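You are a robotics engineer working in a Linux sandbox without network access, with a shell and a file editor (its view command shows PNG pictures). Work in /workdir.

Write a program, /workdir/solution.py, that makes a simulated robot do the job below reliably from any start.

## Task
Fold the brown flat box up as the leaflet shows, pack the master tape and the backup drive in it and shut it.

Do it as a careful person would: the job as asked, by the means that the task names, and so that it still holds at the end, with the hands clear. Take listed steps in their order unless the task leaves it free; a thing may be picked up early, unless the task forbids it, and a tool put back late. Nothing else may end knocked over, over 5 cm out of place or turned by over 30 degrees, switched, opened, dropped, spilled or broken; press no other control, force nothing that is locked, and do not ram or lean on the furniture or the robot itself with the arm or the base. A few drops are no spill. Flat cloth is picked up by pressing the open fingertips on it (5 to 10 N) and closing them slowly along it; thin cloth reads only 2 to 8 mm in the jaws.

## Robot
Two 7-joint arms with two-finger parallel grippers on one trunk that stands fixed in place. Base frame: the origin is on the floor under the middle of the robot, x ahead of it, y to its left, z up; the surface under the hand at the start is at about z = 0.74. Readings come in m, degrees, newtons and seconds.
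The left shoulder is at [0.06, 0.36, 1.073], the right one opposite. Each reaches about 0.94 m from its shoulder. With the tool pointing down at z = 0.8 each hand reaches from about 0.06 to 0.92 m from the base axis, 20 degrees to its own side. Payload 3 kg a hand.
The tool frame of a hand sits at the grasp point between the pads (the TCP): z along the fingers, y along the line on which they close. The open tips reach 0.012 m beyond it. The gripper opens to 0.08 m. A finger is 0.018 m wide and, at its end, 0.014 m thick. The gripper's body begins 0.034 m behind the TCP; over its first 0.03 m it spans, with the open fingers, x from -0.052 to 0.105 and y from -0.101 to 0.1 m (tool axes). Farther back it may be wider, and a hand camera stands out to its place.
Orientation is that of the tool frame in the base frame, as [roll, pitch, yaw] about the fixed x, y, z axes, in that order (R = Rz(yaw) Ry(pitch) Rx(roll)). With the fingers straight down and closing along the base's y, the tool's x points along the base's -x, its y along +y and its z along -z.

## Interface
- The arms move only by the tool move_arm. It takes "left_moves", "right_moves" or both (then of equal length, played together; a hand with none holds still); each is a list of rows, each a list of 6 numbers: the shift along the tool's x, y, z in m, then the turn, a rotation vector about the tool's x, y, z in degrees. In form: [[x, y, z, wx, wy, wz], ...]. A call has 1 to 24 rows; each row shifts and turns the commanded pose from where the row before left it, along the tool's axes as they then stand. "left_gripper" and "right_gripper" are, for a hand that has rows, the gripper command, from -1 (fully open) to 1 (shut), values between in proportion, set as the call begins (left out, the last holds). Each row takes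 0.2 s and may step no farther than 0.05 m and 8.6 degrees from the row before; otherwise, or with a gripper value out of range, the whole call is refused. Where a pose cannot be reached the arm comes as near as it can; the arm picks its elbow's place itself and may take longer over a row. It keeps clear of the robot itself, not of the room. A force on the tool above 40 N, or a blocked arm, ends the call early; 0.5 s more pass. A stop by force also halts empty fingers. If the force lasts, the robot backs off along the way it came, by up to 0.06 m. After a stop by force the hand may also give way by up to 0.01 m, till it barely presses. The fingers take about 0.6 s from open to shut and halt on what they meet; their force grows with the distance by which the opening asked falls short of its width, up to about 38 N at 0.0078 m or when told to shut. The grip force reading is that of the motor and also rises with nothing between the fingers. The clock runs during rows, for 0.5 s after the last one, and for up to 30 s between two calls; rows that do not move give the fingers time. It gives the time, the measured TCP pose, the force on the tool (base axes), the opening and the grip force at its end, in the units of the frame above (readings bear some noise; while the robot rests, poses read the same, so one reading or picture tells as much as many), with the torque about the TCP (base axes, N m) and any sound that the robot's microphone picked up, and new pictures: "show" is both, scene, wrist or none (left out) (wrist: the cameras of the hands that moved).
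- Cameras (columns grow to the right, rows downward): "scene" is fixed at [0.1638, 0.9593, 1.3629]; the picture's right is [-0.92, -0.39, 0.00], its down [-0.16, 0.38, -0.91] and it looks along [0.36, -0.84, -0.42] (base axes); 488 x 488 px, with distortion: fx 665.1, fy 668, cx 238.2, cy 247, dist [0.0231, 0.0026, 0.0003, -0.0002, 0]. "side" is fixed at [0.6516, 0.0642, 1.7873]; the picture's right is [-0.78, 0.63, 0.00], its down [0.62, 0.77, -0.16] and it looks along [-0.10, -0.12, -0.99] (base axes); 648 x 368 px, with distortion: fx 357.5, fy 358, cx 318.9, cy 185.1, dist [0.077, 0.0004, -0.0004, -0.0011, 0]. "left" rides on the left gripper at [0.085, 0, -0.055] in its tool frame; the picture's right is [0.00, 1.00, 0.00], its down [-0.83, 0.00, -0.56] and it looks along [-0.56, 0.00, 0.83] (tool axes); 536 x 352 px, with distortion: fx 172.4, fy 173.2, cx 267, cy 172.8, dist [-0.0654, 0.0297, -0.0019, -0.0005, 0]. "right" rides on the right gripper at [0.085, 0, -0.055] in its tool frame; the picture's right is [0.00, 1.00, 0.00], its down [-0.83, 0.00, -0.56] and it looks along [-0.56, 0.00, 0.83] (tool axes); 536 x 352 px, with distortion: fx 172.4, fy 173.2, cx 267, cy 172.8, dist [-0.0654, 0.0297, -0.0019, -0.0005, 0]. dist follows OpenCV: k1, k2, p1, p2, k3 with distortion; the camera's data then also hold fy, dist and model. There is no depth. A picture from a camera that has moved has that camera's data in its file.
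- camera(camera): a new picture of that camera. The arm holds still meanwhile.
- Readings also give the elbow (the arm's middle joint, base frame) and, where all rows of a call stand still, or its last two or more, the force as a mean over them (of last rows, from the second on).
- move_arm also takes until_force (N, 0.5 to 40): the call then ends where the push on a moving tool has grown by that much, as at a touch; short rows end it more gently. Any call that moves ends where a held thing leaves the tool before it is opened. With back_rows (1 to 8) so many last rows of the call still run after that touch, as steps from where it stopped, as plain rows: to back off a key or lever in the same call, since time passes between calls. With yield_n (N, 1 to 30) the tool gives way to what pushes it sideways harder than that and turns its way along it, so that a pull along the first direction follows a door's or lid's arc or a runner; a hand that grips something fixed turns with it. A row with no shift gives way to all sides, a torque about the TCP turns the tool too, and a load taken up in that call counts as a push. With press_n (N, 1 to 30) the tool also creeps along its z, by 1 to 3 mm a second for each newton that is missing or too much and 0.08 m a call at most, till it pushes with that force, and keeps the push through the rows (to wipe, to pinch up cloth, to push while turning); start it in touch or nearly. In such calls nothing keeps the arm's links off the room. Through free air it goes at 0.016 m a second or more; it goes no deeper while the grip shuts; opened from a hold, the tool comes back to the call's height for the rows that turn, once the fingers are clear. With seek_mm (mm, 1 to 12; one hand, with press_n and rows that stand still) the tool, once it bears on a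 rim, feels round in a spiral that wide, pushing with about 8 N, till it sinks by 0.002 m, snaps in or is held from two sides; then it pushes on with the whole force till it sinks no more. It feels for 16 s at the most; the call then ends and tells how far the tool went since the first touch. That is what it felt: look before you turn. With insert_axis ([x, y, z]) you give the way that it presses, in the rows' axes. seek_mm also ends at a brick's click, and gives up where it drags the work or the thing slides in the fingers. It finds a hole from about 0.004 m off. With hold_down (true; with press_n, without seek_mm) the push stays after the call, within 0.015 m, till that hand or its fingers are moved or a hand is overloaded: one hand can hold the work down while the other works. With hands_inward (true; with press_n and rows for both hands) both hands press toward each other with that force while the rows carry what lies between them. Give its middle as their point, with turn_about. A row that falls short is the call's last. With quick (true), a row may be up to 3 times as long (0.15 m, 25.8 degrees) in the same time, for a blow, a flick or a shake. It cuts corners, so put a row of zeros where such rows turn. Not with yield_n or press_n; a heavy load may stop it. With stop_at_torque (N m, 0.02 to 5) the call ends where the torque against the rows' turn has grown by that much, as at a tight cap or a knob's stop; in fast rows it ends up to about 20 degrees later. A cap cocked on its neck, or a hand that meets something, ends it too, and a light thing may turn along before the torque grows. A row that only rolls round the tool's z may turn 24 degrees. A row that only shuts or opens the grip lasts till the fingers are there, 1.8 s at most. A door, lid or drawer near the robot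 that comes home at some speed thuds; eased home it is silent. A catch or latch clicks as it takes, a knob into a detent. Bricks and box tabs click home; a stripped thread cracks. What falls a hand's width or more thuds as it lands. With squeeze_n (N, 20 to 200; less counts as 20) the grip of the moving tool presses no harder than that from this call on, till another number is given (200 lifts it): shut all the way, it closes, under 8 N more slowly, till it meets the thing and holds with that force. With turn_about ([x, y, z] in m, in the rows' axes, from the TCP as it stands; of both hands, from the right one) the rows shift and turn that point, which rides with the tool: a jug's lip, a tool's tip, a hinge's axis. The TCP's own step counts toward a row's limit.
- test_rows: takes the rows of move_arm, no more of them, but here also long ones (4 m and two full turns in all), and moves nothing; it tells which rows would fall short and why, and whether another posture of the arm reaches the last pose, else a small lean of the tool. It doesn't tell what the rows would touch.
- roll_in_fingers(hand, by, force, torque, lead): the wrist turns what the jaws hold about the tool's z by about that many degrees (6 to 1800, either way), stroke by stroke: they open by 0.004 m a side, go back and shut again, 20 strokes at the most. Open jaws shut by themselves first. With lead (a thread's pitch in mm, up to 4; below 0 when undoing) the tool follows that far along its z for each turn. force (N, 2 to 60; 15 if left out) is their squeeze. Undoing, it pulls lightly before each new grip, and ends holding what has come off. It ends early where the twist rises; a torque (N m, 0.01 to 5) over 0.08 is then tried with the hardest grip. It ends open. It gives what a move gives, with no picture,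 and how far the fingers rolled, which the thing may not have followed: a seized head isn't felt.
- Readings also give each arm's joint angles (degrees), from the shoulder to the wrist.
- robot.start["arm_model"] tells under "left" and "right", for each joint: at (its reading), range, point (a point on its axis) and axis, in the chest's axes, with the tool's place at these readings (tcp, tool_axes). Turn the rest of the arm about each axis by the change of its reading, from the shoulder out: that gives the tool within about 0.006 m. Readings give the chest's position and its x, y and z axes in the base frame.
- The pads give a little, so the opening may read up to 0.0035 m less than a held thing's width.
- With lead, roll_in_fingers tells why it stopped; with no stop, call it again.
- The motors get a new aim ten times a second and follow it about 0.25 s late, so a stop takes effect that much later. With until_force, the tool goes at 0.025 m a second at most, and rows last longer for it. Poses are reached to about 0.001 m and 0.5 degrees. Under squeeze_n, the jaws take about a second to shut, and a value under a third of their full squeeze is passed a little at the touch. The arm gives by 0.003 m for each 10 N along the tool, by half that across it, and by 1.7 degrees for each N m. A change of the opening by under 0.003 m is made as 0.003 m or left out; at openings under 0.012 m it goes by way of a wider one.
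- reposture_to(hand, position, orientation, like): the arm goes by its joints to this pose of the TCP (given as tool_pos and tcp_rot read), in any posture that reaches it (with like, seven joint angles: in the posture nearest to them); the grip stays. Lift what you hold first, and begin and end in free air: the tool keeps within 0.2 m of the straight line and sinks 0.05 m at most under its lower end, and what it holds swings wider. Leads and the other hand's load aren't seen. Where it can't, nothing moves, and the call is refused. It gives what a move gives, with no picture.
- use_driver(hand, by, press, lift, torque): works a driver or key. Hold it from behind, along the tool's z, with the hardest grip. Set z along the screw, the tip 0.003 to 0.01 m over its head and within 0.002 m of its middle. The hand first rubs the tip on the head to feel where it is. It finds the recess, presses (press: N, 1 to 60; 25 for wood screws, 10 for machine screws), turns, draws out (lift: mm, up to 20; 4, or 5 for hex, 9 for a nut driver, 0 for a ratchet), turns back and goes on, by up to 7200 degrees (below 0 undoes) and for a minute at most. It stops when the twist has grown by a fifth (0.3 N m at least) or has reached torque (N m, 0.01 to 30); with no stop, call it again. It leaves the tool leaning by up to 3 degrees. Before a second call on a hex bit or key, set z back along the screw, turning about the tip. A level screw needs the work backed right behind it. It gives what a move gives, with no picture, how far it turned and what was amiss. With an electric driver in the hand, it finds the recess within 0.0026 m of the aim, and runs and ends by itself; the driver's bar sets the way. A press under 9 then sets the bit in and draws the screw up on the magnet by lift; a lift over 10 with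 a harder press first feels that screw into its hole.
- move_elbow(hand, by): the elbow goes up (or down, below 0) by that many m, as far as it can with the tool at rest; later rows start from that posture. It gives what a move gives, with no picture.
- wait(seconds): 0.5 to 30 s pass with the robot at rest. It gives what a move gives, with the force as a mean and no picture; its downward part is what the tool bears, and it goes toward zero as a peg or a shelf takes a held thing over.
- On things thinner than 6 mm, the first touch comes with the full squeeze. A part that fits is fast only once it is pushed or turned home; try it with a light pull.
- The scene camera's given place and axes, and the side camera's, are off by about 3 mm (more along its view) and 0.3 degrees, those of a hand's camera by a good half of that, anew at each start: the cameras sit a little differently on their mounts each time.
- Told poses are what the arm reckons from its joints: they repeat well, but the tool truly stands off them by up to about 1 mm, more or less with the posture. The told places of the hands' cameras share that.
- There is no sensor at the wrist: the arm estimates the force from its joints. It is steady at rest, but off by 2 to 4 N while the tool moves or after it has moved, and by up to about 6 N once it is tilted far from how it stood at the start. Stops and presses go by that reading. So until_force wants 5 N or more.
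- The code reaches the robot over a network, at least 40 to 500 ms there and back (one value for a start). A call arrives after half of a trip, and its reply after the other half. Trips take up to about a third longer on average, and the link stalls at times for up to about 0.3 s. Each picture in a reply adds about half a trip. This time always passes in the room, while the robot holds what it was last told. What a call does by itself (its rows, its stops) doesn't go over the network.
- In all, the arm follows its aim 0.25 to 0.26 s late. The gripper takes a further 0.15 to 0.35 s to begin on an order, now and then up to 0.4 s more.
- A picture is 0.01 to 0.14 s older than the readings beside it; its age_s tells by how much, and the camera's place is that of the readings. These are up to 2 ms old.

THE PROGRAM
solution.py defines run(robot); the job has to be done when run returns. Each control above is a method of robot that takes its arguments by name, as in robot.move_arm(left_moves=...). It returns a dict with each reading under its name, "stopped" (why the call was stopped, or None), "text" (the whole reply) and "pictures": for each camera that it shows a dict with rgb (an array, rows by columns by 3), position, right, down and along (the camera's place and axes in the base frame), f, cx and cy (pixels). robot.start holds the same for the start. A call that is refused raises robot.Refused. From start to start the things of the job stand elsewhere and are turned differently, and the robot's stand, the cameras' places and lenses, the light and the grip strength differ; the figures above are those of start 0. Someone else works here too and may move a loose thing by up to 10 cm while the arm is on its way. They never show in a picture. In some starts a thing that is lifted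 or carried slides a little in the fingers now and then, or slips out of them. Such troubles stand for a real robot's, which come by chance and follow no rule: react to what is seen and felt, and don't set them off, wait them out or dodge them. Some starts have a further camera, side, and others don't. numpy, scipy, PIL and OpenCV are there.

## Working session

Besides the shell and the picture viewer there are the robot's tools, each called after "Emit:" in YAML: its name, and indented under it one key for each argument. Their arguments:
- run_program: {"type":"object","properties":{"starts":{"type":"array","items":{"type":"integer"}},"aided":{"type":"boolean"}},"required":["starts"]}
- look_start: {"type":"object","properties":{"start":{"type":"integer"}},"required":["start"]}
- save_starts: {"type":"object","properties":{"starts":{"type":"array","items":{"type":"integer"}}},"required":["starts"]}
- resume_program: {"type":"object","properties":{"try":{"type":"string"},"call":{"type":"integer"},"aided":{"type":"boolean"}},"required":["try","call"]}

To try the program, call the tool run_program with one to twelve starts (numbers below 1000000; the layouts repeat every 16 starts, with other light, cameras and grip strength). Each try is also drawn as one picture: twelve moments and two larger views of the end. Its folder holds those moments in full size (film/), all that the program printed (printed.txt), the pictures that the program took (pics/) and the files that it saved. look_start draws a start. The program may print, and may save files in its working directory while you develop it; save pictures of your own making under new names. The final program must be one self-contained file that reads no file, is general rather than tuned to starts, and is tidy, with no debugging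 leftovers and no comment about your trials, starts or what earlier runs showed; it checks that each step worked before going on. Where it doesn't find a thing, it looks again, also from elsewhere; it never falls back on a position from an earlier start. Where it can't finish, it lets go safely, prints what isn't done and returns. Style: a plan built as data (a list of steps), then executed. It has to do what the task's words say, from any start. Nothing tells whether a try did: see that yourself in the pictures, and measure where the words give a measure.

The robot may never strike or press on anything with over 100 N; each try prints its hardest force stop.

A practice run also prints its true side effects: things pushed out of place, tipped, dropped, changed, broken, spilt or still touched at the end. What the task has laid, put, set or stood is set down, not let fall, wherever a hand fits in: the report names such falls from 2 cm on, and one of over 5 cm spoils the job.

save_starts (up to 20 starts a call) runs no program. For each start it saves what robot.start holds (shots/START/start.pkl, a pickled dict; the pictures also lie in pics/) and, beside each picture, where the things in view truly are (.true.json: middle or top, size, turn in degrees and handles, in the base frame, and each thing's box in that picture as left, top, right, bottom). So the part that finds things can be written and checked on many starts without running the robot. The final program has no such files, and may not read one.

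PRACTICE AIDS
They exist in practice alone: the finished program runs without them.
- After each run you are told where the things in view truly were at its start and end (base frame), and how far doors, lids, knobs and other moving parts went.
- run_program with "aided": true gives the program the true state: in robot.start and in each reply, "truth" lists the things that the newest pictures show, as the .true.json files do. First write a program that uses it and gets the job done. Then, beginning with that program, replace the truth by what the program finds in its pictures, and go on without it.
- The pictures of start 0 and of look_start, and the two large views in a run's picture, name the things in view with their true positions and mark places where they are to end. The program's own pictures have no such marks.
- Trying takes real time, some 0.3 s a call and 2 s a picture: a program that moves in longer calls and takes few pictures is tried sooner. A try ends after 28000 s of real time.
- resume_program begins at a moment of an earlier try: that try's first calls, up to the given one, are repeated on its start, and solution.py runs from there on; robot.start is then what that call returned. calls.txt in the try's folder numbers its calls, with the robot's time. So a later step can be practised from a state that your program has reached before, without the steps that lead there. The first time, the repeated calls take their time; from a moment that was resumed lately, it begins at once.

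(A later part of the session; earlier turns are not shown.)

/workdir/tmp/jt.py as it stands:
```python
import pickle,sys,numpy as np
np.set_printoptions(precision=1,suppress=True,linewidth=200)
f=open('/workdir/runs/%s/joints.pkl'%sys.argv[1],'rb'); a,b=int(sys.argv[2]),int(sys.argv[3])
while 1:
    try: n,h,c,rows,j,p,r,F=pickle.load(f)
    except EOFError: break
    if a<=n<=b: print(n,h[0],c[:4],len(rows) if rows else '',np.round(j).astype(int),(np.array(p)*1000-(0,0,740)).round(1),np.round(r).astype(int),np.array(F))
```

View /workdir/tmp/a.png

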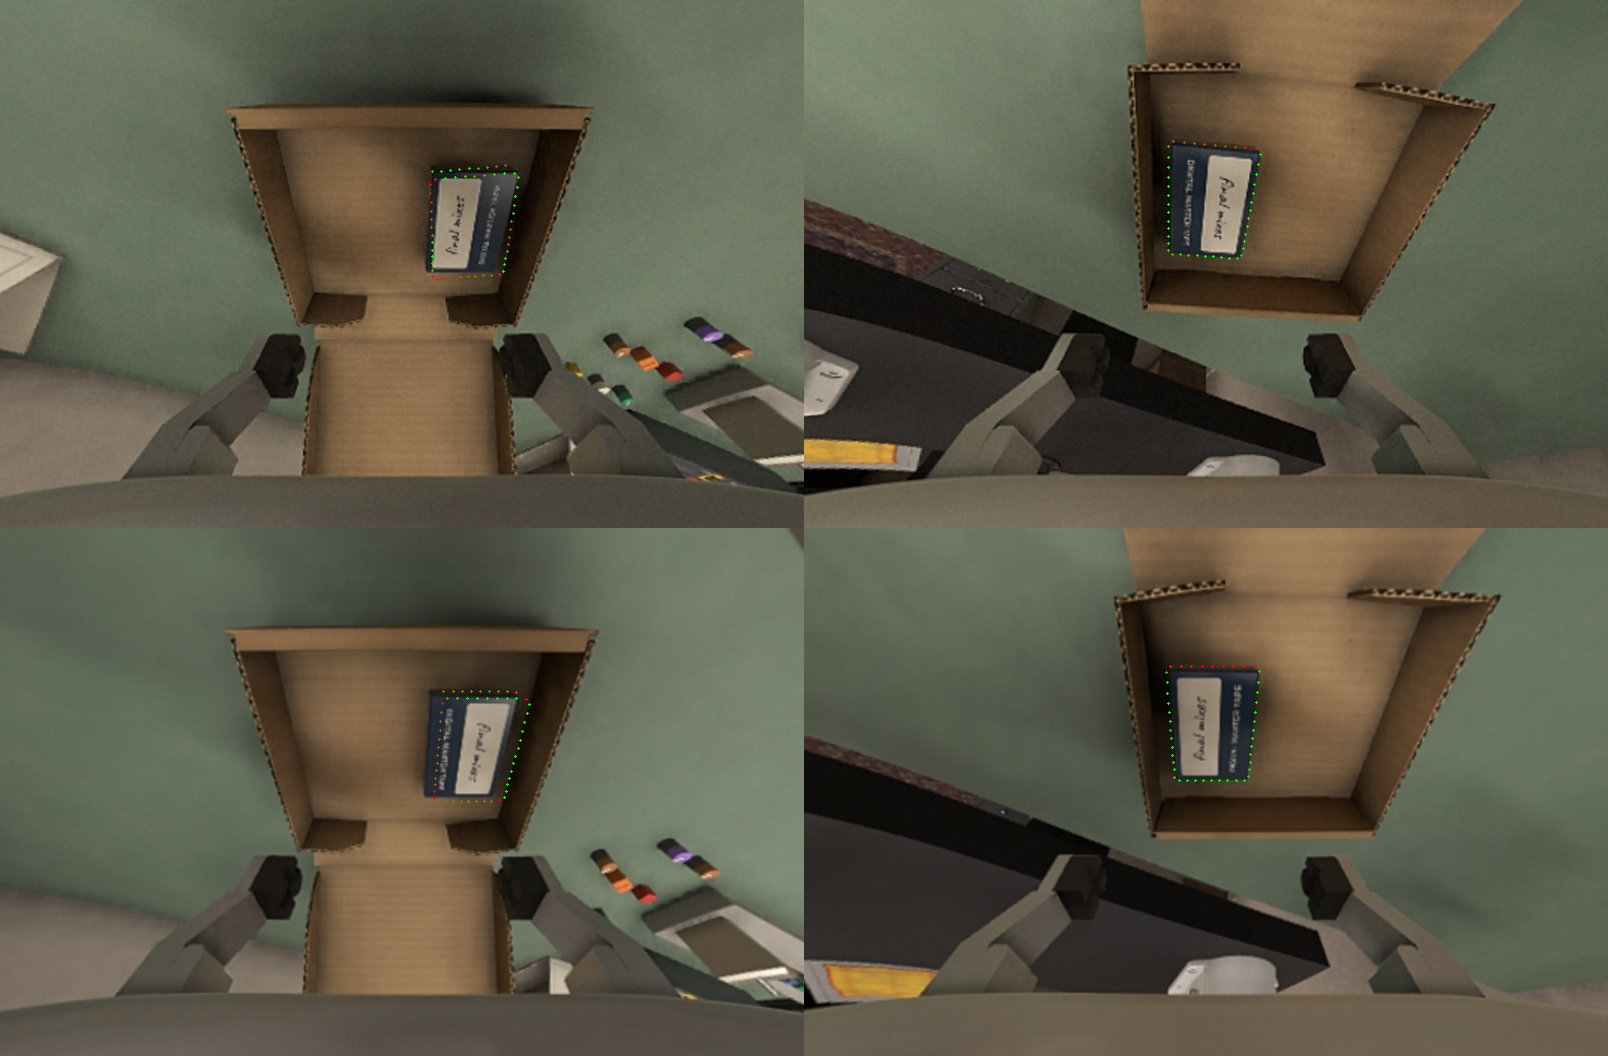

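```bash
cd /workdir; R=104 S=19 W=150 ./L 557 | head -24;  R=104 S=25 W=150 ./L 803 ; R=104 S=25 W=150 ./L 352 | head -24; for s in 17 18 19 25; do R=104 S=$s W=150 ./L | grep -B1 "NOT OK" | grep -E " [LR]W [0-9]+/" | head -2 ; done
```

```text
== runs/104_start19
557 see master 1 [431 -82 31] q0.67 err [3.6 0.7 -0.4] 
557 ## pack the backup drive [1088s]
561 see box 1 [450 -120 -59] q0.76 err [0.3 -2.2 -0.4] LID 23/16 LW 102/90 WT 42/88 
565 see backup 1 [347 496 -30] q0.89 err [3 -2.1 -0.3] 
568 ## a finger came down on something beside the backup drive [1110s]
577 see box 2 [450 -119 -59] q0.84 err [-0.3 -1.4 -0.3] LID 23/16 LW 102/90 WT 42/88 
579 see backup 1 [348 533 -54] q0.36 err [-8.4 -39 -23.8] 
581 see backup 2 [359 570 150] q0.93 err [2.7 -2.2 -0.2] 
581 -> NOT OK
581 ## pack the backup drive [1129s]
585 see box 1 [451 -120 -59] q0.76 err [0.6 -2.2 -0.4] LID 23/16 LW 102/90 WT 42/88 
589 see backup 1 [358 570 150] q0.89 err [2.5 -1.8 0 ] 
602 see backup 1 [466 -147 -150] q0.86 err [3 1.2 -0.3] 
602 ## shut the lid [1170s]
602 place [450.6 -120.2 -59.4] [44 -47 97 -74] -> 0:520,-80,-40 min 7.0
607 see box 1 [453 -120 -59] q0.80 err [2.8 -0.6 0.1] LID 23/16 LW 102/90 WT 42/88 
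619 see box 1 [520 -83 -40] q0.76 err [1.7 -1.8 0.2] LID 23/16 LW 102/90 WT 42/88 
621 see box 1 [520 -83 -40] q0.76 err [2.3 -2.2 0.3] LID 23/16 LW 102/90 WT 42/88 
627 see box 1 [520 -80 -40] q0.84 err [2.5 1.1 0.5] LID 23/16 LW 102/90 WT 42/88 
645 see box 1 [518 -85 -39] q0.74 err [1.8 -1.5 0.5] LBE 82/90 BW 89/90 LID 79/92 LF 88/57 LW 102/90 WT 42/88 
645 -> NOT OK
645 ## shut the lid [1265s]
645 place [517.8 -84.5 -39.5] [-45 7 99 6] -> 0:520,-152,-35 min -24.0
== runs/104_start25
803 see master 1 [422 -60 -151] q0.66 err [4.1 2.8 0.3] 
803 ## pack the backup drive [1510s]
807 see box 1 [432 -94 -63] q0.74 err [1.6 0.4 0.1] RFE 82/90 LFE 82/90 LW 102/91 WT 41/82 
810 REFUSED reposture_to was refused: it found no way there; nothing moved
812 see backup 1 [338 510 -30] q0.89 err [-0.6 1.6 0.3] 
826 see backup 1 [448 -124 27] q0.89 err [-1.5 0.3 -0.4] 
826 ## shut the lid [1550s]
826 place [431.6 -93.6 297.1] [16 -75 85 -74] -> 0:520,-104,-35 min 10.0
831 see box 1 [432 -94 -63] q0.78 err [2.2 1 0.4] RFE 82/90 LFE 82/90 LW 102/91 WT 41/82 
843 see box 1 [519 -105 -35] q0.72 err [1.2 1.2 0.4] RFE 82/90 LFE 82/90 LW 102/91 WT 41/82 
844 see box 1 [519 -105 -35] q0.72 err [1.2 1.1 0.4] RFE 82/90 LFE 82/90 LW 102/91 WT 41/82 
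850 see box 1 [518 -104 -35] q0.76 err [0.5 2.4 -0.2] RFE 82/90 LFE 82/90 LW 102/91 WT 41/82 
867 see box 1 [517 -107 -35] q0.66 err [0.3 -0.4 -0.4] RFE 82/90 LFE 82/90 BW 52/51 LID 44/46 LF 88/58 LW 100/91 WT 41/82 
867 -> NOT OK
867 ## shut the lid [1638s]
867 place [517.3 -107.4 324.6] [-45 15 99 7] -> 0:544,-176,-35 min 7.0
872 see box 1 [518 -104 -35] q0.69 err [1 2.5 -0.1] RFE 82/90 LFE 82/90 LF 88/58 LW 100/91 WT 41/82 
885 see box 1 [543 -178 -35] q0.61 err [0.4 1 -0.4] RFE 82/90 LFE 82/90 LF 88/58 LW 100/91 WT 41/82 
886 see box 1 [544 -178 -35] q0.62 err [0.8 1.3 -0.1] RFE 82/90 LFE 82/90 LF 88/58 LW 100/91 WT 41/82 
892 see box 1 [543 -176 -35] q0.71 err [0.1 2.7 -0.1] RFE 82/90 LFE 82/90 LF 88/58 LW 100/91 WT 41/82 
909 see box 1 [542 -180 -35] q0.91 err [1.9 1.9 0.1] LBE 82/89 RFE 82/90 LFE 82/90 BW 91/88 LID 91/92 LW 100/91 WT 41/82 
911 ## the box is done [1726s]
911 real 1528s
== runs/104_start25
352 see box 1 [527 -55 -85] q0.93 err [-2.2 1 -0.2] FW 39/39 IW 77/80 
352 ## lock the inner wall in its slots [711s]
356 see box 1 [527 -55 -85] q0.86 err [-2 0.7 -0.2] 
382 STOP in row 1 (left hand): the force on the tool passed its limit at 40 N (the readings are from after the stop); the commanded pose is now the me
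382 ## the right hand stopped in row 1 (left hand): the force on the tool passed its limit at 4 [756s]
395 see box 2 [535 -68 -88] q0.90 err [-2 0.6 -0.3] LS 90/81 FW 50/52 WT 43/34 4.0s
400 see box 1 [535 -68 -88] q0.89 err [-2.4 1.5 -0.1] FW 51/52 WT 38/34 
400 -> NOT OK
400 ## lock the inner wall in its slots [793s]
400 place [534.6 -67.5 271.9] [-0 -4 99 13] -> 0:520,-56,-85 1:448,-116,-60 7:520,-104,-35 min 7.0
404 see box 1 [535 -67 -89] q0.70 err [-1.8 2 -0.6] 
415 see box 1 [521 -56 -85] q0.85 err [0.5 -0 -0.2] 
421 see box 1 [518 -56 -85] q0.86 err [-2.2 -0.1 0.2] 
449 STOP in row 1 (left hand): the force on the tool passed its limit at 40 N (the readings are from after the stop); the commanded pose is now the me
449 ## the right hand stopped in row 1 (left hand): the force on the tool passed its limit at 4 [875s]
462 see box 2 [522 -77 -88] q0.91 err [-0.7 0.3 0.2] FW 49/52 WT 43/34 IW 73/81 
467 see box 1 [521 -76 -88] q0.90 err [-1.7 1 0.4] FW 51/52 WT 39/34 
467 -> NOT OK
467 ## lock the inner wall in its slots [913s]
471 see box 1 [521 -76 -88] q0.86 err [-2.4 0.6 0.4] 
502 SND heard: click, click
510 see box 1 [519 -78 -88] q0.83 err [-1.2 1.5 0.2] RFE 82/90 LFE 82/90 FW 89/89 WT 42/83 
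510 ## fold up the flap [977s]
448 see box 1 [436 -22 -64] q0.88 err [0.2 1.8 -0.1] RFE 82/90 LFE 82/90 RW 112/95 
452 see box 1 [495 -23 -60] q0.80 err [0.1 -0.7 0 ] LW 108/95 WT 43/82 
446 see box 1 [450 -121 -60] q0.82 err [1 -1.8 -0.6] LW 112/95 WT 43/88 
645 see box 1 [518 -85 -39] q0.74 err [1.8 -1.5 0.5] LBE 82/90 BW 89/90 LID 79/92 LF 88/57 LW 102/90 WT 42/88 
578 see box 1 [450 -120 -60] q0.83 err [0.1 0.1 -0.6] RFE 82/90 LFE 82/90 LW 117/95 WT 42/83 
604 see box 1 [451 -119 -59] q0.83 err [-0.1 0.1 -0.5] RFE 82/90 LFE 82/90 LW 114/100 WT 41/83 
```

```bash
cd /workdir; python3 tmp/replay.py runs/104_start19/look_0645_box.pkl runs/104_start25/look_0867_box.pkl runs/104_start25/look_0911_box.pkl runs/104_start30/look_0406_box.pkl
```

```text
104_start19/look_0645_box.pkl q0.74 [ 1.8 -1.5  0.5] back wall 89/90  lid 79/92 was q0.74
104_start25/look_0867_box.pkl q0.66 [ 0.3 -0.4 -0.4] back wall 52/51  lid 44/46 was q0.66Traceback (most recent call last):
  File "/workdir/tmp/replay.py", line 19, in <module>
    L,t,vs=load(f); s,q=recognise(t,vs,L['creases'],L['radius'],L['turn'],L['ground']); print(f[5:],'q%.2f'%q,err(L,s),'was q%.2f'%L['q'])
           ~~~~^^^
  File "/workdir/tmp/replay.py", line 5, in load
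    L=pickle.load(open(f,'rb')); t=new_box() if L['name']=='box' else new_goods(L['name']); t.state=dict(L['state']); return L,t,views_of(L)
                  ~~~~^^^^^^^^
FileNotFoundError: [Errno 2] No such file or directory: 'runs/104_start25/look_0911_box.pkl'
```

View /workdir/tmp/a.png

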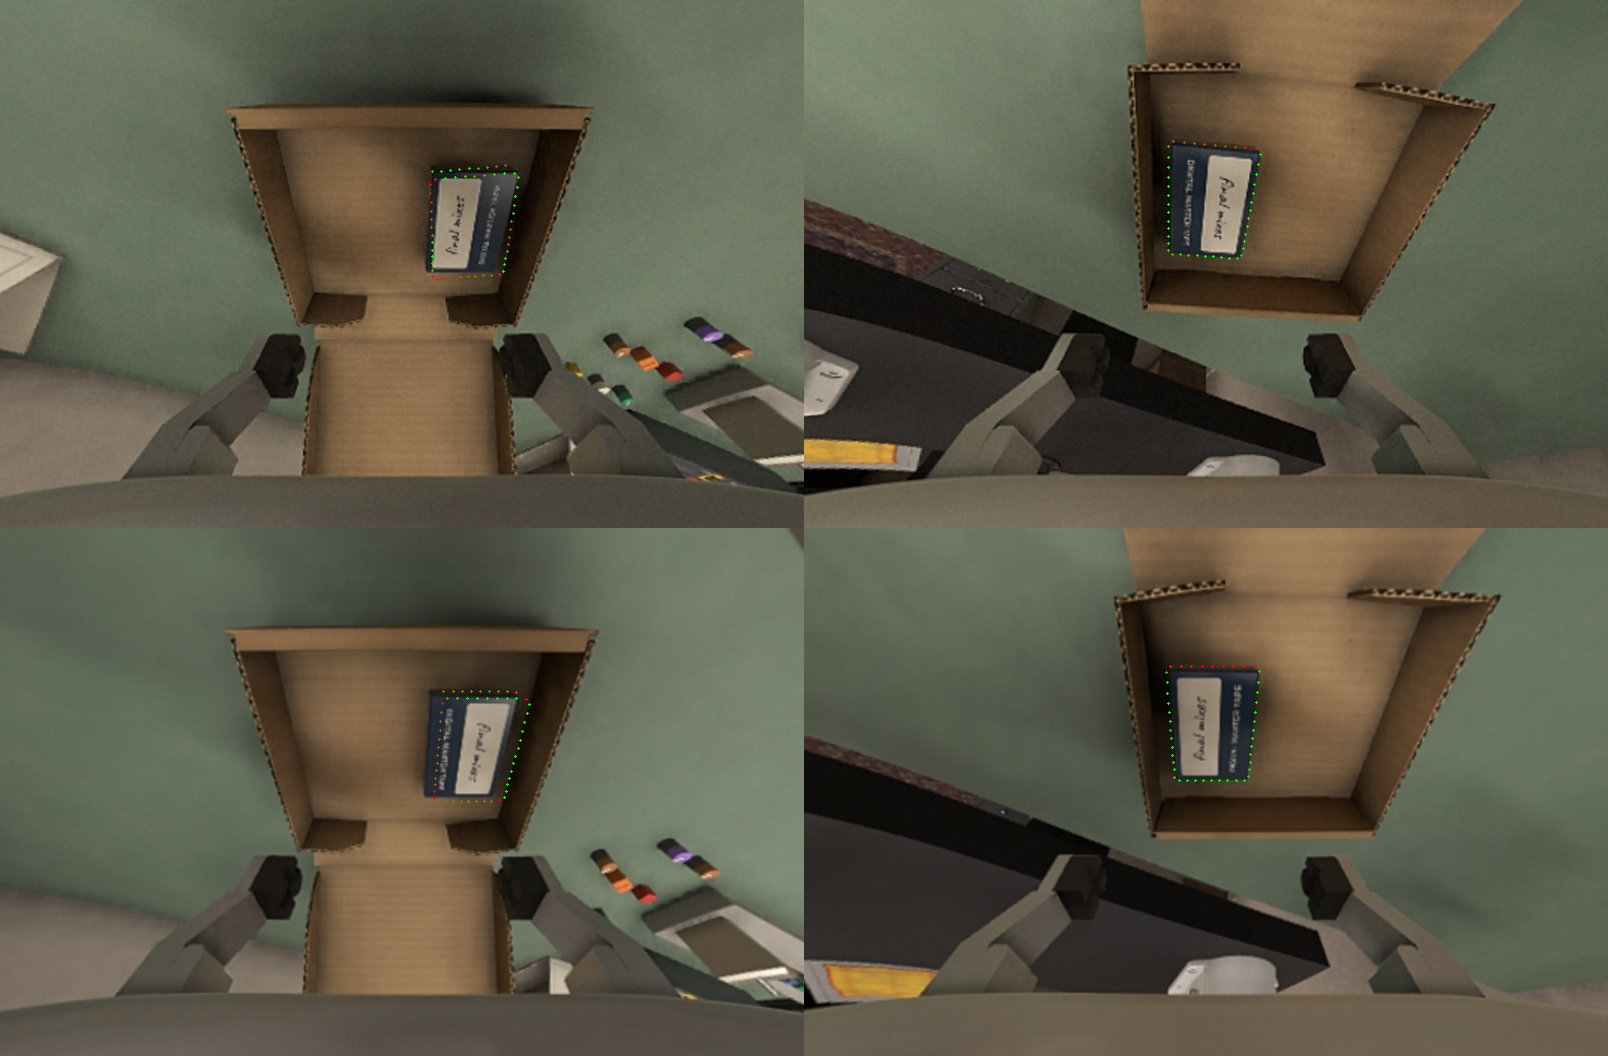

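```bash
cd /workdir; python3 tmp/replay.py runs/104_start19/look_0645_box.pkl runs/104_start25/look_0867_box.pkl runs/104_start25/look_0909_box.pkl runs/104_start30/look_0406_box.pkl runs/104_start25/look_0578_box.pkl runs/104_start17/look_0448_box.pkl
```

```text
104_start19/look_0645_box.pkl q0.74 [ 1.8 -1.5  0.5] back wall 89/90  lid 79/92 was q0.74
104_start25/look_0867_box.pkl q0.66 [ 0.3 -0.4 -0.4] back wall 52/51  lid 44/46 was q0.66
104_start25/look_0909_box.pkl q0.91 [1.9 1.9 0.1] back wall 91/88  lid 91/92 was q0.91
104_start30/look_0406_box.pkl q0.86 [-0.3  1.8  0.2] front wall 80/89  wall top 30/85 was q0.86
104_start25/look_0578_box.pkl q0.83 [ 0.1  0.1 -0.6] left wing 117/95 was q0.83
104_start17/look_0448_box.pkl q0.88 [ 0.2  1.8 -0.1] right wing 112/95 was q0.88
```

View /workdir/tmp/a.png

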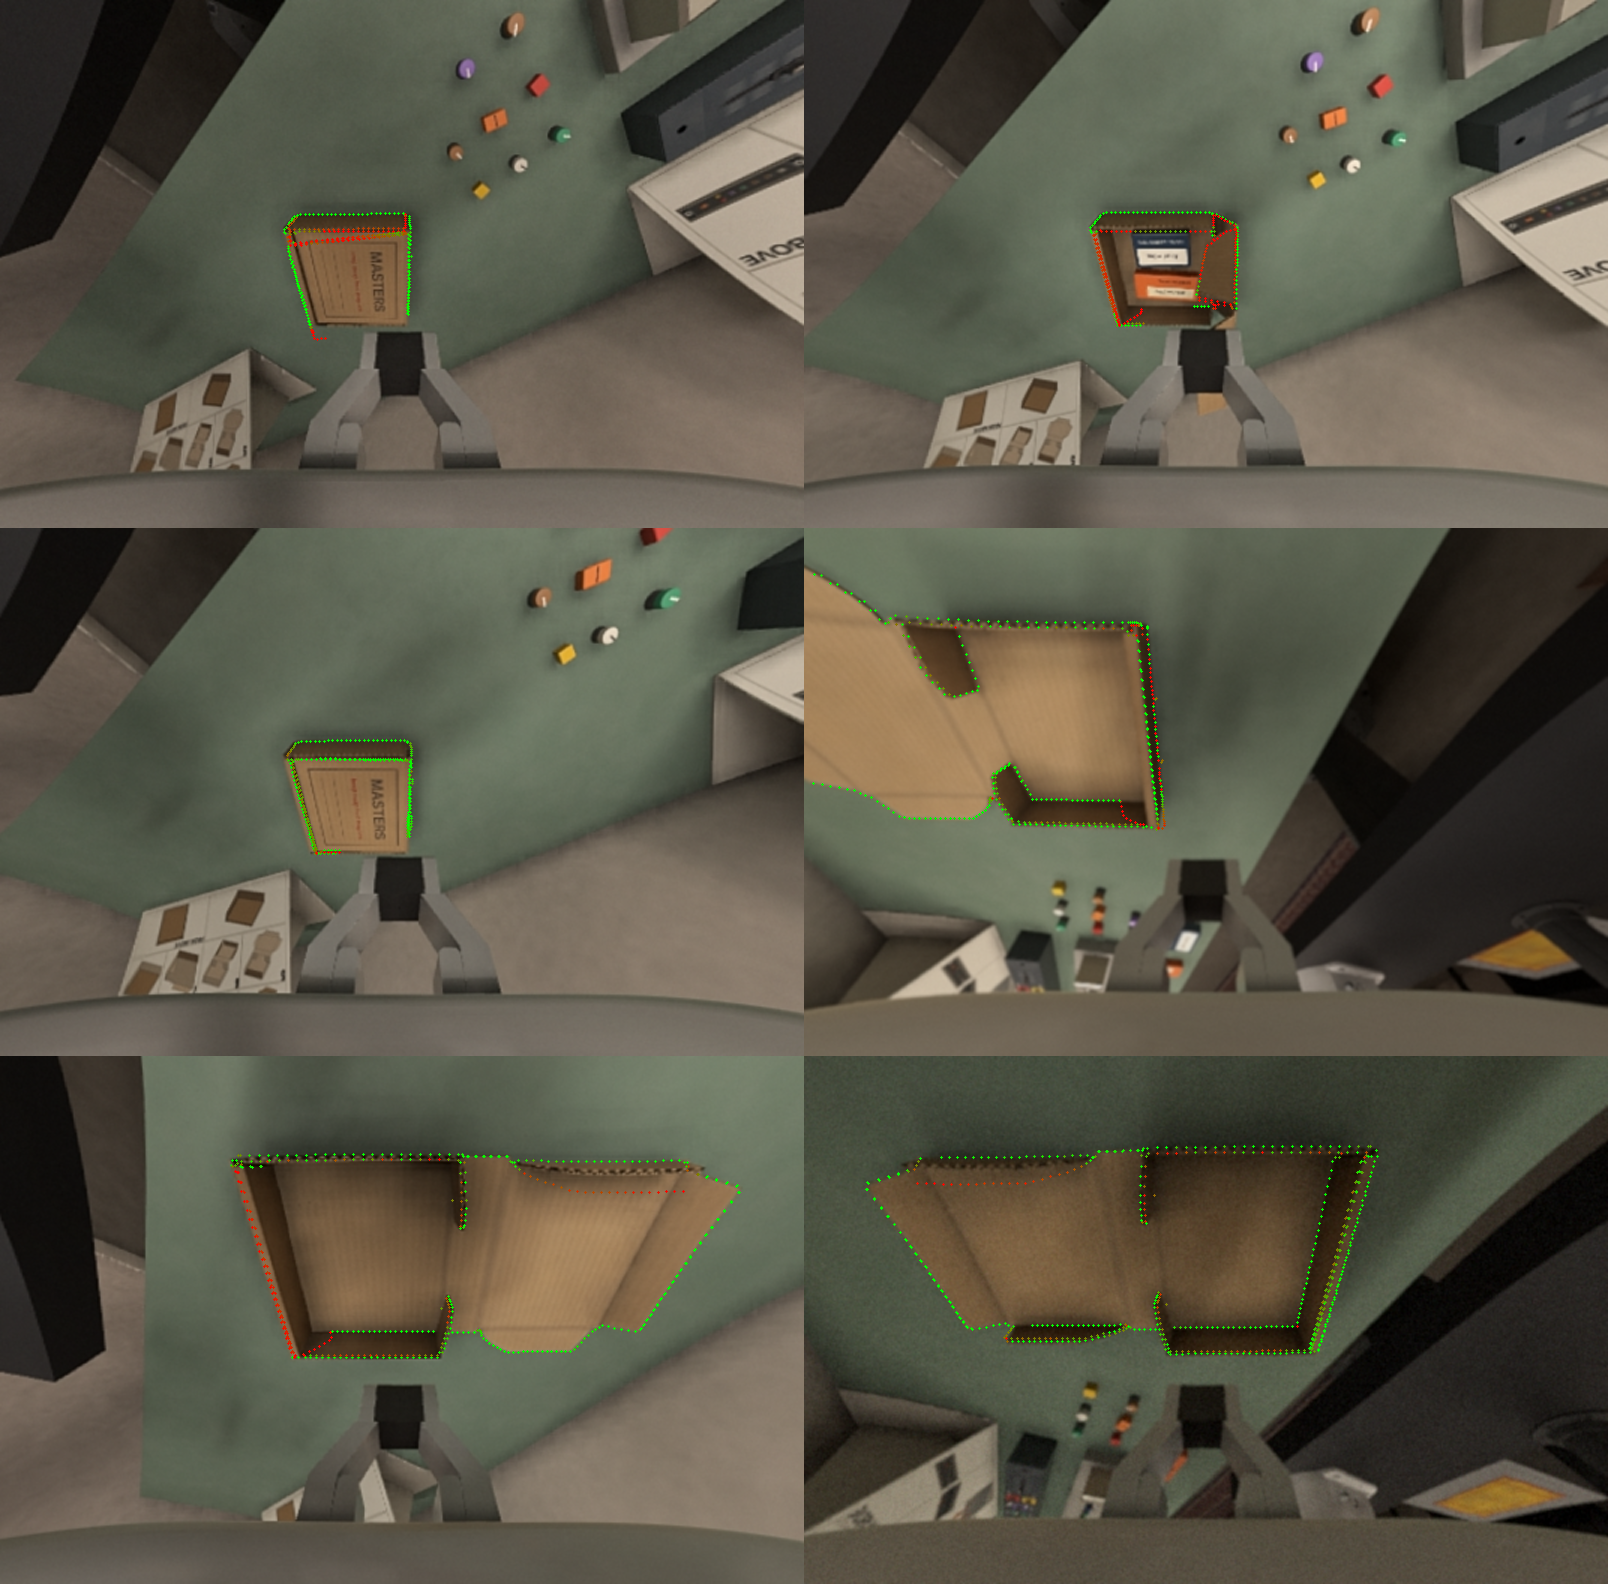

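```bash
cd /workdir; python3 tmp/jt.py 104_start25 366 383 | cut -c1-130;  python3 tmp/jt.py 104_start25 444 449; python3 tmp/jt.py 104_start18 238 247; python3 tmp/jt.py 104_start21 183 186; python3 tmp/jt.py 104_start21 338 350
```

```text
366 r move 2 [ -30   37   59  146 -134   51   45] [ 461.2 -106.3   63.9] [-135    0  -85] [-1.8 -0.5 -0.6]
367 r move 1 [ -30   37   59  146 -133   50   44] [ 459.6 -106.1   62.3] [-137    0  -85] [-2.3 -1.2  1.6]
368 r move 2 [ -31   38   59  144 -127   45   39] [ 458.6 -105.9   59.4] [-142    0  -85] [-2.9 -1.3  1.1]
369 r move 5 [ -32   40   57  139 -101   36   13] [ 462.7 -105.4   52.1] [-160    0  -85] [-2.  -1.2  3.8]
370 r move 4 [-34  45  58 136 -79  38  -8] [ 464.6 -105.4   43.7] [-174    0  -85] [0.6 1.2 5.2]
371 r move 3 [-34  48  59 134 -72  42 -16] [ 464.2 -105.3   39.5] [-180    0  -85] [ 5.9 -0.5  9. ]
372 r move 3 [-34  48  58 134 -72  42 -15] [ 464.1 -105.5   37.7] [-179    0  -85] [11.5  2.1 16.1]
373 r move 1 [-34  48  58 134 -72  42 -15] [ 462.9 -105.4   35.8] [-180    0  -85] [10.4  3.6 10.4]
374 r move 4 [-34  48  58 134 -72  41 -15] [ 461.8 -105.5   34.3] [-180    0  -85] [9.  3.7 6.1]
375 l move 3 [-14  60  60  95 -58  62 -21] [620.2  -9.1 109.8] [180   0  95] [-0.8  0.8  0.2]
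376 l move 5 [-31  50  68 131 -67  36  -2] [450.4 -10.5 110.1] [180  15  95] [ 1.5 -1.4 -0.8]
377 l move 2 [-27  54  62 129 -73  33   1] [450.6 -10.3  71.5] [-180   15   95] [-0.5 -1.3 -0.3]
378 l move 6 [-26  54  60 129 -74  33   2] [450.5 -10.1  63.1] [180  15  95] [-0.2 -0.2  1. ]
379 l move 3 [-26  54  60 129 -74  32   2] [450.5 -10.1  62.3] [180  15  95] [-1.4  2.  12.4]
380 l move 3 [-26  54  60 129 -74  32   2] [450.6 -10.2  62. ] [180  15  95] [-3.   4.5 25.1]
381 l move 1 [-26  54  60 129 -75  32   2] [450.7 -10.2  61.9] [180  15  95] [-3.6  5.6 30.3]
382 r move 4 [-34  48  58 134 -72  42 -14] [ 457.8 -106.3   33.5] [180   0 -85] [-0.3 -0.5  2.9]
383 l move 2 [-26  54  60 129 -74  32   2] [451.1 -10.2  64.7] [180  15  95] [ 0.6  0.2 -1.3]
444 l move 2 [-24  48  58 131 -69  28   1] [440.3 -11.5  72. ] [-180   15   95] [ 0.8 -0.6 -0.3]
445 l move 6 [-22  49  56 130 -70  27   2] [440.2 -11.5  63.1] [-180   15   95] [-0.6 -0.8  1.3]
446 l move 3 [-22  49  56 130 -70  27   2] [440.  -11.3  62.2] [180  15  95] [-2.3  1.9 13.3]
447 l move 3 [-22  48  56 130 -71  26   2] [440.1 -11.4  62. ] [180  15  95] [-3.9  4.5 26.3]
448 l move 1 [-22  48  56 130 -71  26   2] [440.1 -11.4  61.9] [180  15  95] [-4.2  5.1 29.1]
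449 r move 4 [-33  46  57 136 -72  40 -14] [ 448.4 -107.3   31.6] [180   0 -85] [1.  0.  1.8]
238 l move 3 [-11  67  49  92 -55  41 -27] [647.7 -10.7  16.5] [180  12  96] [-4.4  3.5 12.6]
239 l move 3 [-11  67  49  92 -55  41 -27] [647.8 -10.8  16.4] [180  12  96] [-4.9  5.2 20. ]
240 l move 2 [-11  67  49  92 -55  41 -27] [647.9 -10.8  16.2] [180  12  96] [-6.2  6.3 24.1]
241 l move 1 [-11  67  49  91 -55  41 -27] [647.9 -10.9  16.2] [180  12  96] [-6.9  6.8 26.1]
242 r move 7 [-29  59  63 140 -87  50  96] [349.6 -42.1  13.3] [-180    0 -174] [ 0.2 -0.1  0. ]
243 r move 1 [-29  59  63 139 -87  50  96] [351.3 -43.7  12.6] [-180    0 -175] [ 1.  -0.2  0.7]
244 r move 6 [-29  59  63 138 -86  50  95] [359.4 -42.7  12. ] [ 180   -1 -175] [-11.2  -4.5   9.2]
245 r move 4 [-29  59  63 138 -85  50  94] [360.9 -42.6  12.2] [-180   -1 -175] [-13.4  -5.4  10.7]
246 r move 5 [-29  60  63 138 -85  50  94] [362.1 -42.7  13.4] [-180   -1 -175] [ 0.8 -0.8 -0.1]
247 l move 2 [-11  67  49  91 -54  42 -28] [652.1 -11.2  19.6] [180  12  95] [-1.   0.4 -0.4]
183 l move 2 [-26  63  55 114 -67  38 -25] [560.4  43.1  16.2] [180  12  88] [-4.2  3.5 23. ]
184 l move 1 [-26  63  55 114 -67  38 -25] [560.4  43.1  16.2] [180  12  88] [-4.9  3.9 25.5]
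185 r move 7 [-23  40  40 132 -58  29 -22] [ 504.5 -152.7   14.3] [180   0 -92] [ 2.  -0.3  0.4]
186 r move 6 [-22  40  40 131 -58  30 -21] [ 505.4 -145.5   13.3] [-180    0  -93] [2.5 0.5 0.5]
338 r move 5 [-18  56  59 133 -81  46 105] [357.2   3.3  12.3] [-180    1  178] [ 3.2 -0.1  1.1]
339 r move 1 [-18  56  59 133 -80  47 103] [357.8   3.8  12.6] [-180    0  178] [ 3.5  1.2 -0.8]
340 r move 7 [-18  56  59 130 -79  47 100] [380.1   3.   12.2] [-180    0  178] [-4.5 -1.   6.8]
341 r move 4 [-18  56  59 130 -79  47 100] [380.9   3.2  12.3] [-180    0  178] [-1.5 -0.4  6.1]
342 r move 5 [-25  64  67 121 -55  60  78] [412.    2.   49.8] [-180  -19  178] [-2.4  0.4  1.7]
343 r move 4 [-22  51  65 136 -76  48 102] [355.4   3.   54.3] [-180    1  178] [ 0.8 -0.2 -1.2]
344 r move 5 [-17  54  58 133 -81  45 105] [356.9   3.8  12.5] [-180    1  178] [0.9 0.8 0.9]
345 r move 1 [-17  55  58 133 -80  45 103] [358.1   3.1  12.3] [180   0 178] [ 3.3  0.2 -0.1]
346 r move 7 [-18  56  58 130 -79  46 100] [380.8   2.8  12.3] [-180    0  178] [-5.2 -1.1  7.7]
347 r move 4 [-18  56  58 130 -79  46 100] [381.2   2.8  12.3] [180   0 178] [-2.9 -0.2  7.4]
348 r move 5 [-24  63  66 121 -54  59  77] [412.8   1.3  49. ] [180 -19 178] [-0.2 -0.1  1.1]
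349 r move 4 [-21  50  64 136 -74  46 102] [355.8   2.8  53.8] [-180    1  178] [ 3.8 -0.1 -0.4]
350 r move 3 [-14  50  57 135 -89  45 114] [356.2   2.8  13.8] [-180    9  178] [2.8 0.  0.2]
```

```bash
cd /workdir; R=104 S=21 W=150 ./L 313 | head -12; python3 tmp/jt.py 104_start21 319 337 | cut -c1-3,4-12,40-130; R=104 S=22 W=150 ./L 280 | head -4; python3 tmp/jt.py 104_start22 292 320 | cut -c1-3,4-12,40-130
```

```text
== runs/104_start21
313 see box 1 [540 -4 -92] q0.93 err [-1.1 -1.1 -0.1] LBE 82/83 
313 ## crease the inner wall [727s]
320 see box 1 [542 -3 -92] q0.88 err [0.8 -0.1 -0 ] 
350 STOP in row 3 (right hand): the force on the tool passed its limit at 40 N (the readings are from after the stop); the commanded pose is now the m
350 ## the right hand stopped in row 3 (right hand): the force on the tool passed its limit at [804s]
364 see box 2 [544 -3 -92] q0.89 err [-1.9 -0.3 -0 ] IW 39/39 
369 see box 1 [545 -3 -92] q0.90 err [-0.9 0.2 0.1] IW 48/39 
369 -> NOT OK
369 ## crease the inner wall [849s]
375 see box 1 [546 -2 -91] q0.81 err [-0.4 1.3 0.8] IW 48/39 
392 see box 1 [546 -3 -92] q0.90 err [-0.9 -0.2 0.2] IW 80/81 
319 l repo 738] [655.1  -3.8 130.3] [-180   12   88] [2.4 1.  2.3]
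321 r move 210] [354.6   3.  127.7] [-180   15  178] [ 0.9 -0.3 -1.1]
322 l move 238] [654.2  -4.  130.8] [-180   12   88] [ 0.5 -1.3  1. ]
323 l move 438] [656.1  -3.1  25.7] [-180   12   88] [1.  0.4 2.5]
324 l move 638] [656.2  -3.1  17.1] [-180   12   88] [0.5 0.4 0.7]
325 l move 338] [656.6  -3.3  16.8] [180  12  88] [-3.2  2.9 12. ]
326 l move 338] [657.1  -3.6  16.7] [180  12  88] [-3.1  2.7 19.4]
327 l move 238] [657.1  -3.7  16.6] [180  12  88] [-4.9  4.  25.3]
328 r move 704] [357.2   3.4  13.9] [-180    0  178] [ 1.4 -0.7  0.8]
329 r move 602] [367.3   3.8  12.3] [-180    0  178] [-6.3 -1.   4.9]
330 r move 402] [369.    4.2  12.5] [-180    0  178] [-11.2  -2.3   5.3]
331 r move 578] [407.7   3.1  56.1] [180 -21 178] [-4.7  0.8 13.9]
332 r move 401] [356.7   3.5  56.7] [-180    0  178] [1.6 0.7 1.5]
333 r move 504] [357.2   3.2  13.4] [-180    0  178] [ 0.8  1.2 -0.9]
334 r move 701] [377.4   2.2  12.1] [-180    0  178] [2.5 0.  4.6]
335 r move 401] [379.3   3.2  12.1] [180   0 178] [-2.7 -1.5  6.3]
336 r move 578] [411.7   1.4  49.9] [180 -19 178] [-0.4 -0.4  0.1]
337 r move 403] [355.8   2.7  54.7] [-180    1  178] [ 1.1 -0.3 -0.6]
== runs/104_start22
280 see box 1 [545 6 -85] q0.91 err [0.1 -1.6 0.2] LBE 82/84 
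280 ## crease the inner wall [589s]
287 see box 1 [547 8 -85] q0.83 err [1.8 -0.1 0.3] 
292 l move 329] [660.8  23.2  16.2] [-180   12   95] [-4.8  0.7 12. ]
293 l move 329] [661.   23.1  16. ] [180  12  95] [-3.8  0.5 19.3]
294 l move 229] [661.  23.  16.] [180  12  95] [-5.2  1.3 23.2]
295 l move 129] [661.3  23.   15.9] [180  12  95] [-6.5  2.3 27.4]
296 r move 796] [363.   -9.2  12.9] [ 180    0 -175] [0.3 0.6 1.5]
297 r move 694] [372.   -8.2  12.3] [ 180    0 -175] [-9.8 -4.1 11.1]
298 r move 494] [373.5  -7.7  12.3] [ 180   -1 -175] [-15.3  -5.1  11.7]
299 r move 571] [410.3  -4.5  52.3] [ 180  -20 -174] [-4.1 -1.   6.3]
300 r move 493] [361.6  -9.5  56.6] [ 180    0 -175] [0.9 0.7 2. ]
301 r move 596] [363.6  -9.1  13.1] [ 180    0 -175] [0.9 0.1 2.1]
302 r move 693] [379.5  -7.9  12.2] [ 180    0 -175] [ 0.2 -1.5  5.4]
303 r move 493] [381.   -7.4  12.2] [-180    0 -175] [-6.3 -1.9  7.2]
304 r move 571] [418.9  -3.9  50.6] [-180  -20 -175] [-3.5  0.3  0.7]
305 r move 493] [361.7  -9.5  56.6] [-180    0 -175] [1.1 0.6 0.5]
306 r move 595] [363.   -9.   13.7] [-180    0 -175] [0.6 0.3 1.5]
307 r move 892] [385.8  -6.8  12.3] [-180    0 -175] [-4.3 -2.9  8.3]
308 r move 492] [385.8  -6.8  12.3] [-180    0 -175] [-4. -3.  9.]
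309 r move 570] [418.8  -4.2  49.9] [-180  -20 -174] [-3.1 -0.8  0.8]
310 r move 493] [362.3  -9.7  57. ] [ 180    0 -175] [1.4 0.3 1.8]
311 r move 595] [363.   -9.1  13.5] [ 180    0 -175] [0.5 0.5 1.6]
312 r move 892] [385.7  -6.3  12.4] [ 180    0 -175] [-5.1 -2.2  9.2]
313 r move 492] [386.   -6.2  12.4] [ 180    0 -175] [-5.1 -1.5  8. ]
314 r move 570] [419.8  -4.5  50.1] [-180  -20 -175] [-2.7  0.   1.8]
315 r move 493] [362.   -9.4  56.3] [ 180    0 -175] [ 1.2 -0.1  0.7]
316 r move 305] [361.1  -9.6  14.6] [ 180    8 -175] [1.9 0.  1.5]
317 r move 105] [363.8  -9.1  16.2] [-180    8 -175] [ 1.  -0.4  0.6]
318 r move 2 82] [459.1  -0.2  24.5] [-180    0 -175] [-0.5  0.7  3.4]
319 r move 1106] [391.1  -5.9  65.6] [-180   15 -175] [ 1.  -0.3  1.5]
320 r move 202] [362.8  -9.6 128.5] [-180   15 -175] [1.1 0.2 0.2]
```

```bash
cd /workdir; for d in runs/10[014]_* runs/09[5-9]_*; do [ -f $d/log.txt ] && awk -v d=$d '/## crease the inner/{f=1;a=$1} /## raise the front/{if(f){print d, a, last; f=0}} /see box/{last=$0}' $d/log.txt | sed 's/  */ /g' | cut -c1-140; done; python3 tmp/jt.py 104_start20 249 264 | cut -c1-3,4-12,40-130; ls runs/104_start20/snap* | tr '\n' ' '
```

```text
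runs/101_start0 281 308 see box 1 [592. 4. -95.] q0.91 err [-0.7 0.7 0. ] IW 70/71 
runs/101_start10 445 482 see box 1 [522. 28. -75.] q0.91 err [0.4 1.4 0.3] IW 68/70 
runs/104_start17 247 278 see box 1 [523. -20. -85.] q0.89 err [-0.6 1.5 0.5] IW 81/79 
runs/104_start18 264 309 see box 1 [542. -26. -85.] q0.87 err [-1.3 -0.1 0.3] IW 82/80 
runs/104_start19 258 291 see box 1 [524. -28. -81.] q0.88 err [1. 0.7 0.4] FW 0/8 WT 8/50 IW 88/42 
runs/104_start20 235 267 see box 1 [524. 9. -84.] q0.89 err [-0.6 0.7 0.6] IW 67/69 
runs/104_start21 369 392 see box 1 [546. -3. -92.] q0.90 err [-0.9 -0.2 0.2] IW 80/81 
runs/104_start22 280 326 see box 1 [548. 9. -85.] q0.91 err [0.4 0.8 0.2] IW 65/65 
runs/104_start25 292 325 see box 1 [526. -55. -85.] q0.89 err [-1.2 1.1 -0.1] IW 80/80 
runs/104_start30 298 325 see box 1 [ 599. -132. -75.] q0.89 err [ 0.4 -0.2 -0.2] IW 82/81 
249 l move 126] [635.7  21.6  16.4] [180  12  96] [-7.1  5.5 24.6]
250 l move 126] [635.7  21.5  16.4] [180  12  96] [-6.1  3.8 25.8]
251 r move 799] [338.5  -9.5  13.4] [-180    0 -174] [ 0.4 -0.7  0.2]
252 r move 698] [348.1  -8.2  12.4] [-180    0 -174] [-8.9 -2.3  8.3]
253 r move 496] [350.1  -8.5  12.6] [-180   -1 -174] [-16.   -3.5   8.7]
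254 r move 574] [385.4  -4.2  55.6] [ 180  -20 -174] [-8.3 -5.2 17.5]
255 r move 496] [338.   -9.8  56.6] [ 180    0 -174] [ 0.9 -0.1 -1.2]
256 r move 308] [337.9 -10.2  15.4] [ 180    8 -175] [-0.6  0.   0.3]
257 r move 2 86] [432.8  -0.2  23.8] [ 180    0 -174] [-1.8  0.4  5. ]
258 r move 1108] [366.   -7.3  64.5] [ 180   15 -174] [ 2.1 -0.3 -2.3]
259 r move 205] [337.  -10.6 127.9] [ 180   15 -174] [ 1.2  1.  -1.1]
260 l move 428] [635.3  21.8 129.4] [-180   12   96] [1.9 0.5 0. ]
261 l repo 748] [635.6  22.2 331.1] [180  12  96] [ 1.7 -1.4  0.2]
262 l repo 7  68 -109] [379.  420.2 342.3] [180   0  90] [ 1.5 -0.6 -1.3]
263 r move 105] [337.6 -10.6 130.4] [-180   15 -174] [-0.1 -0.7 -0.8]
264 r repo 727] [337.6  -9.8 330.6] [ 180   15 -174] [ 1.1 -1.3 -1.9]
runs/104_start20/snap_0000.pkl runs/104_start20/snap_0010.pkl runs/104_start20/snap_0025.pkl runs/104_start20/snap_0042.pkl runs/104_start20/snap_0052.pkl runs/104_start20/snap_0062.pkl runs/104_start20/snap_0077.pkl runs/104_start20/snap_0118.pkl runs/104_start20/snap_0150.pkl runs/104_start20/snap_0172.pkl runs/104_start20/snap_0192.pkl runs/104_start20/snap_0215.pkl runs/104_start20/snap_0235.pkl runs/104_start20/snap_0267.pkl runs/104_start20/snap_0315.pkl runs/104_start20/snap_0349.pkl runs/104_start20/snap_0379.pkl runs/104_start20/snap_0432.pkl runs/104_start20/snap_0492.pkl 
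```

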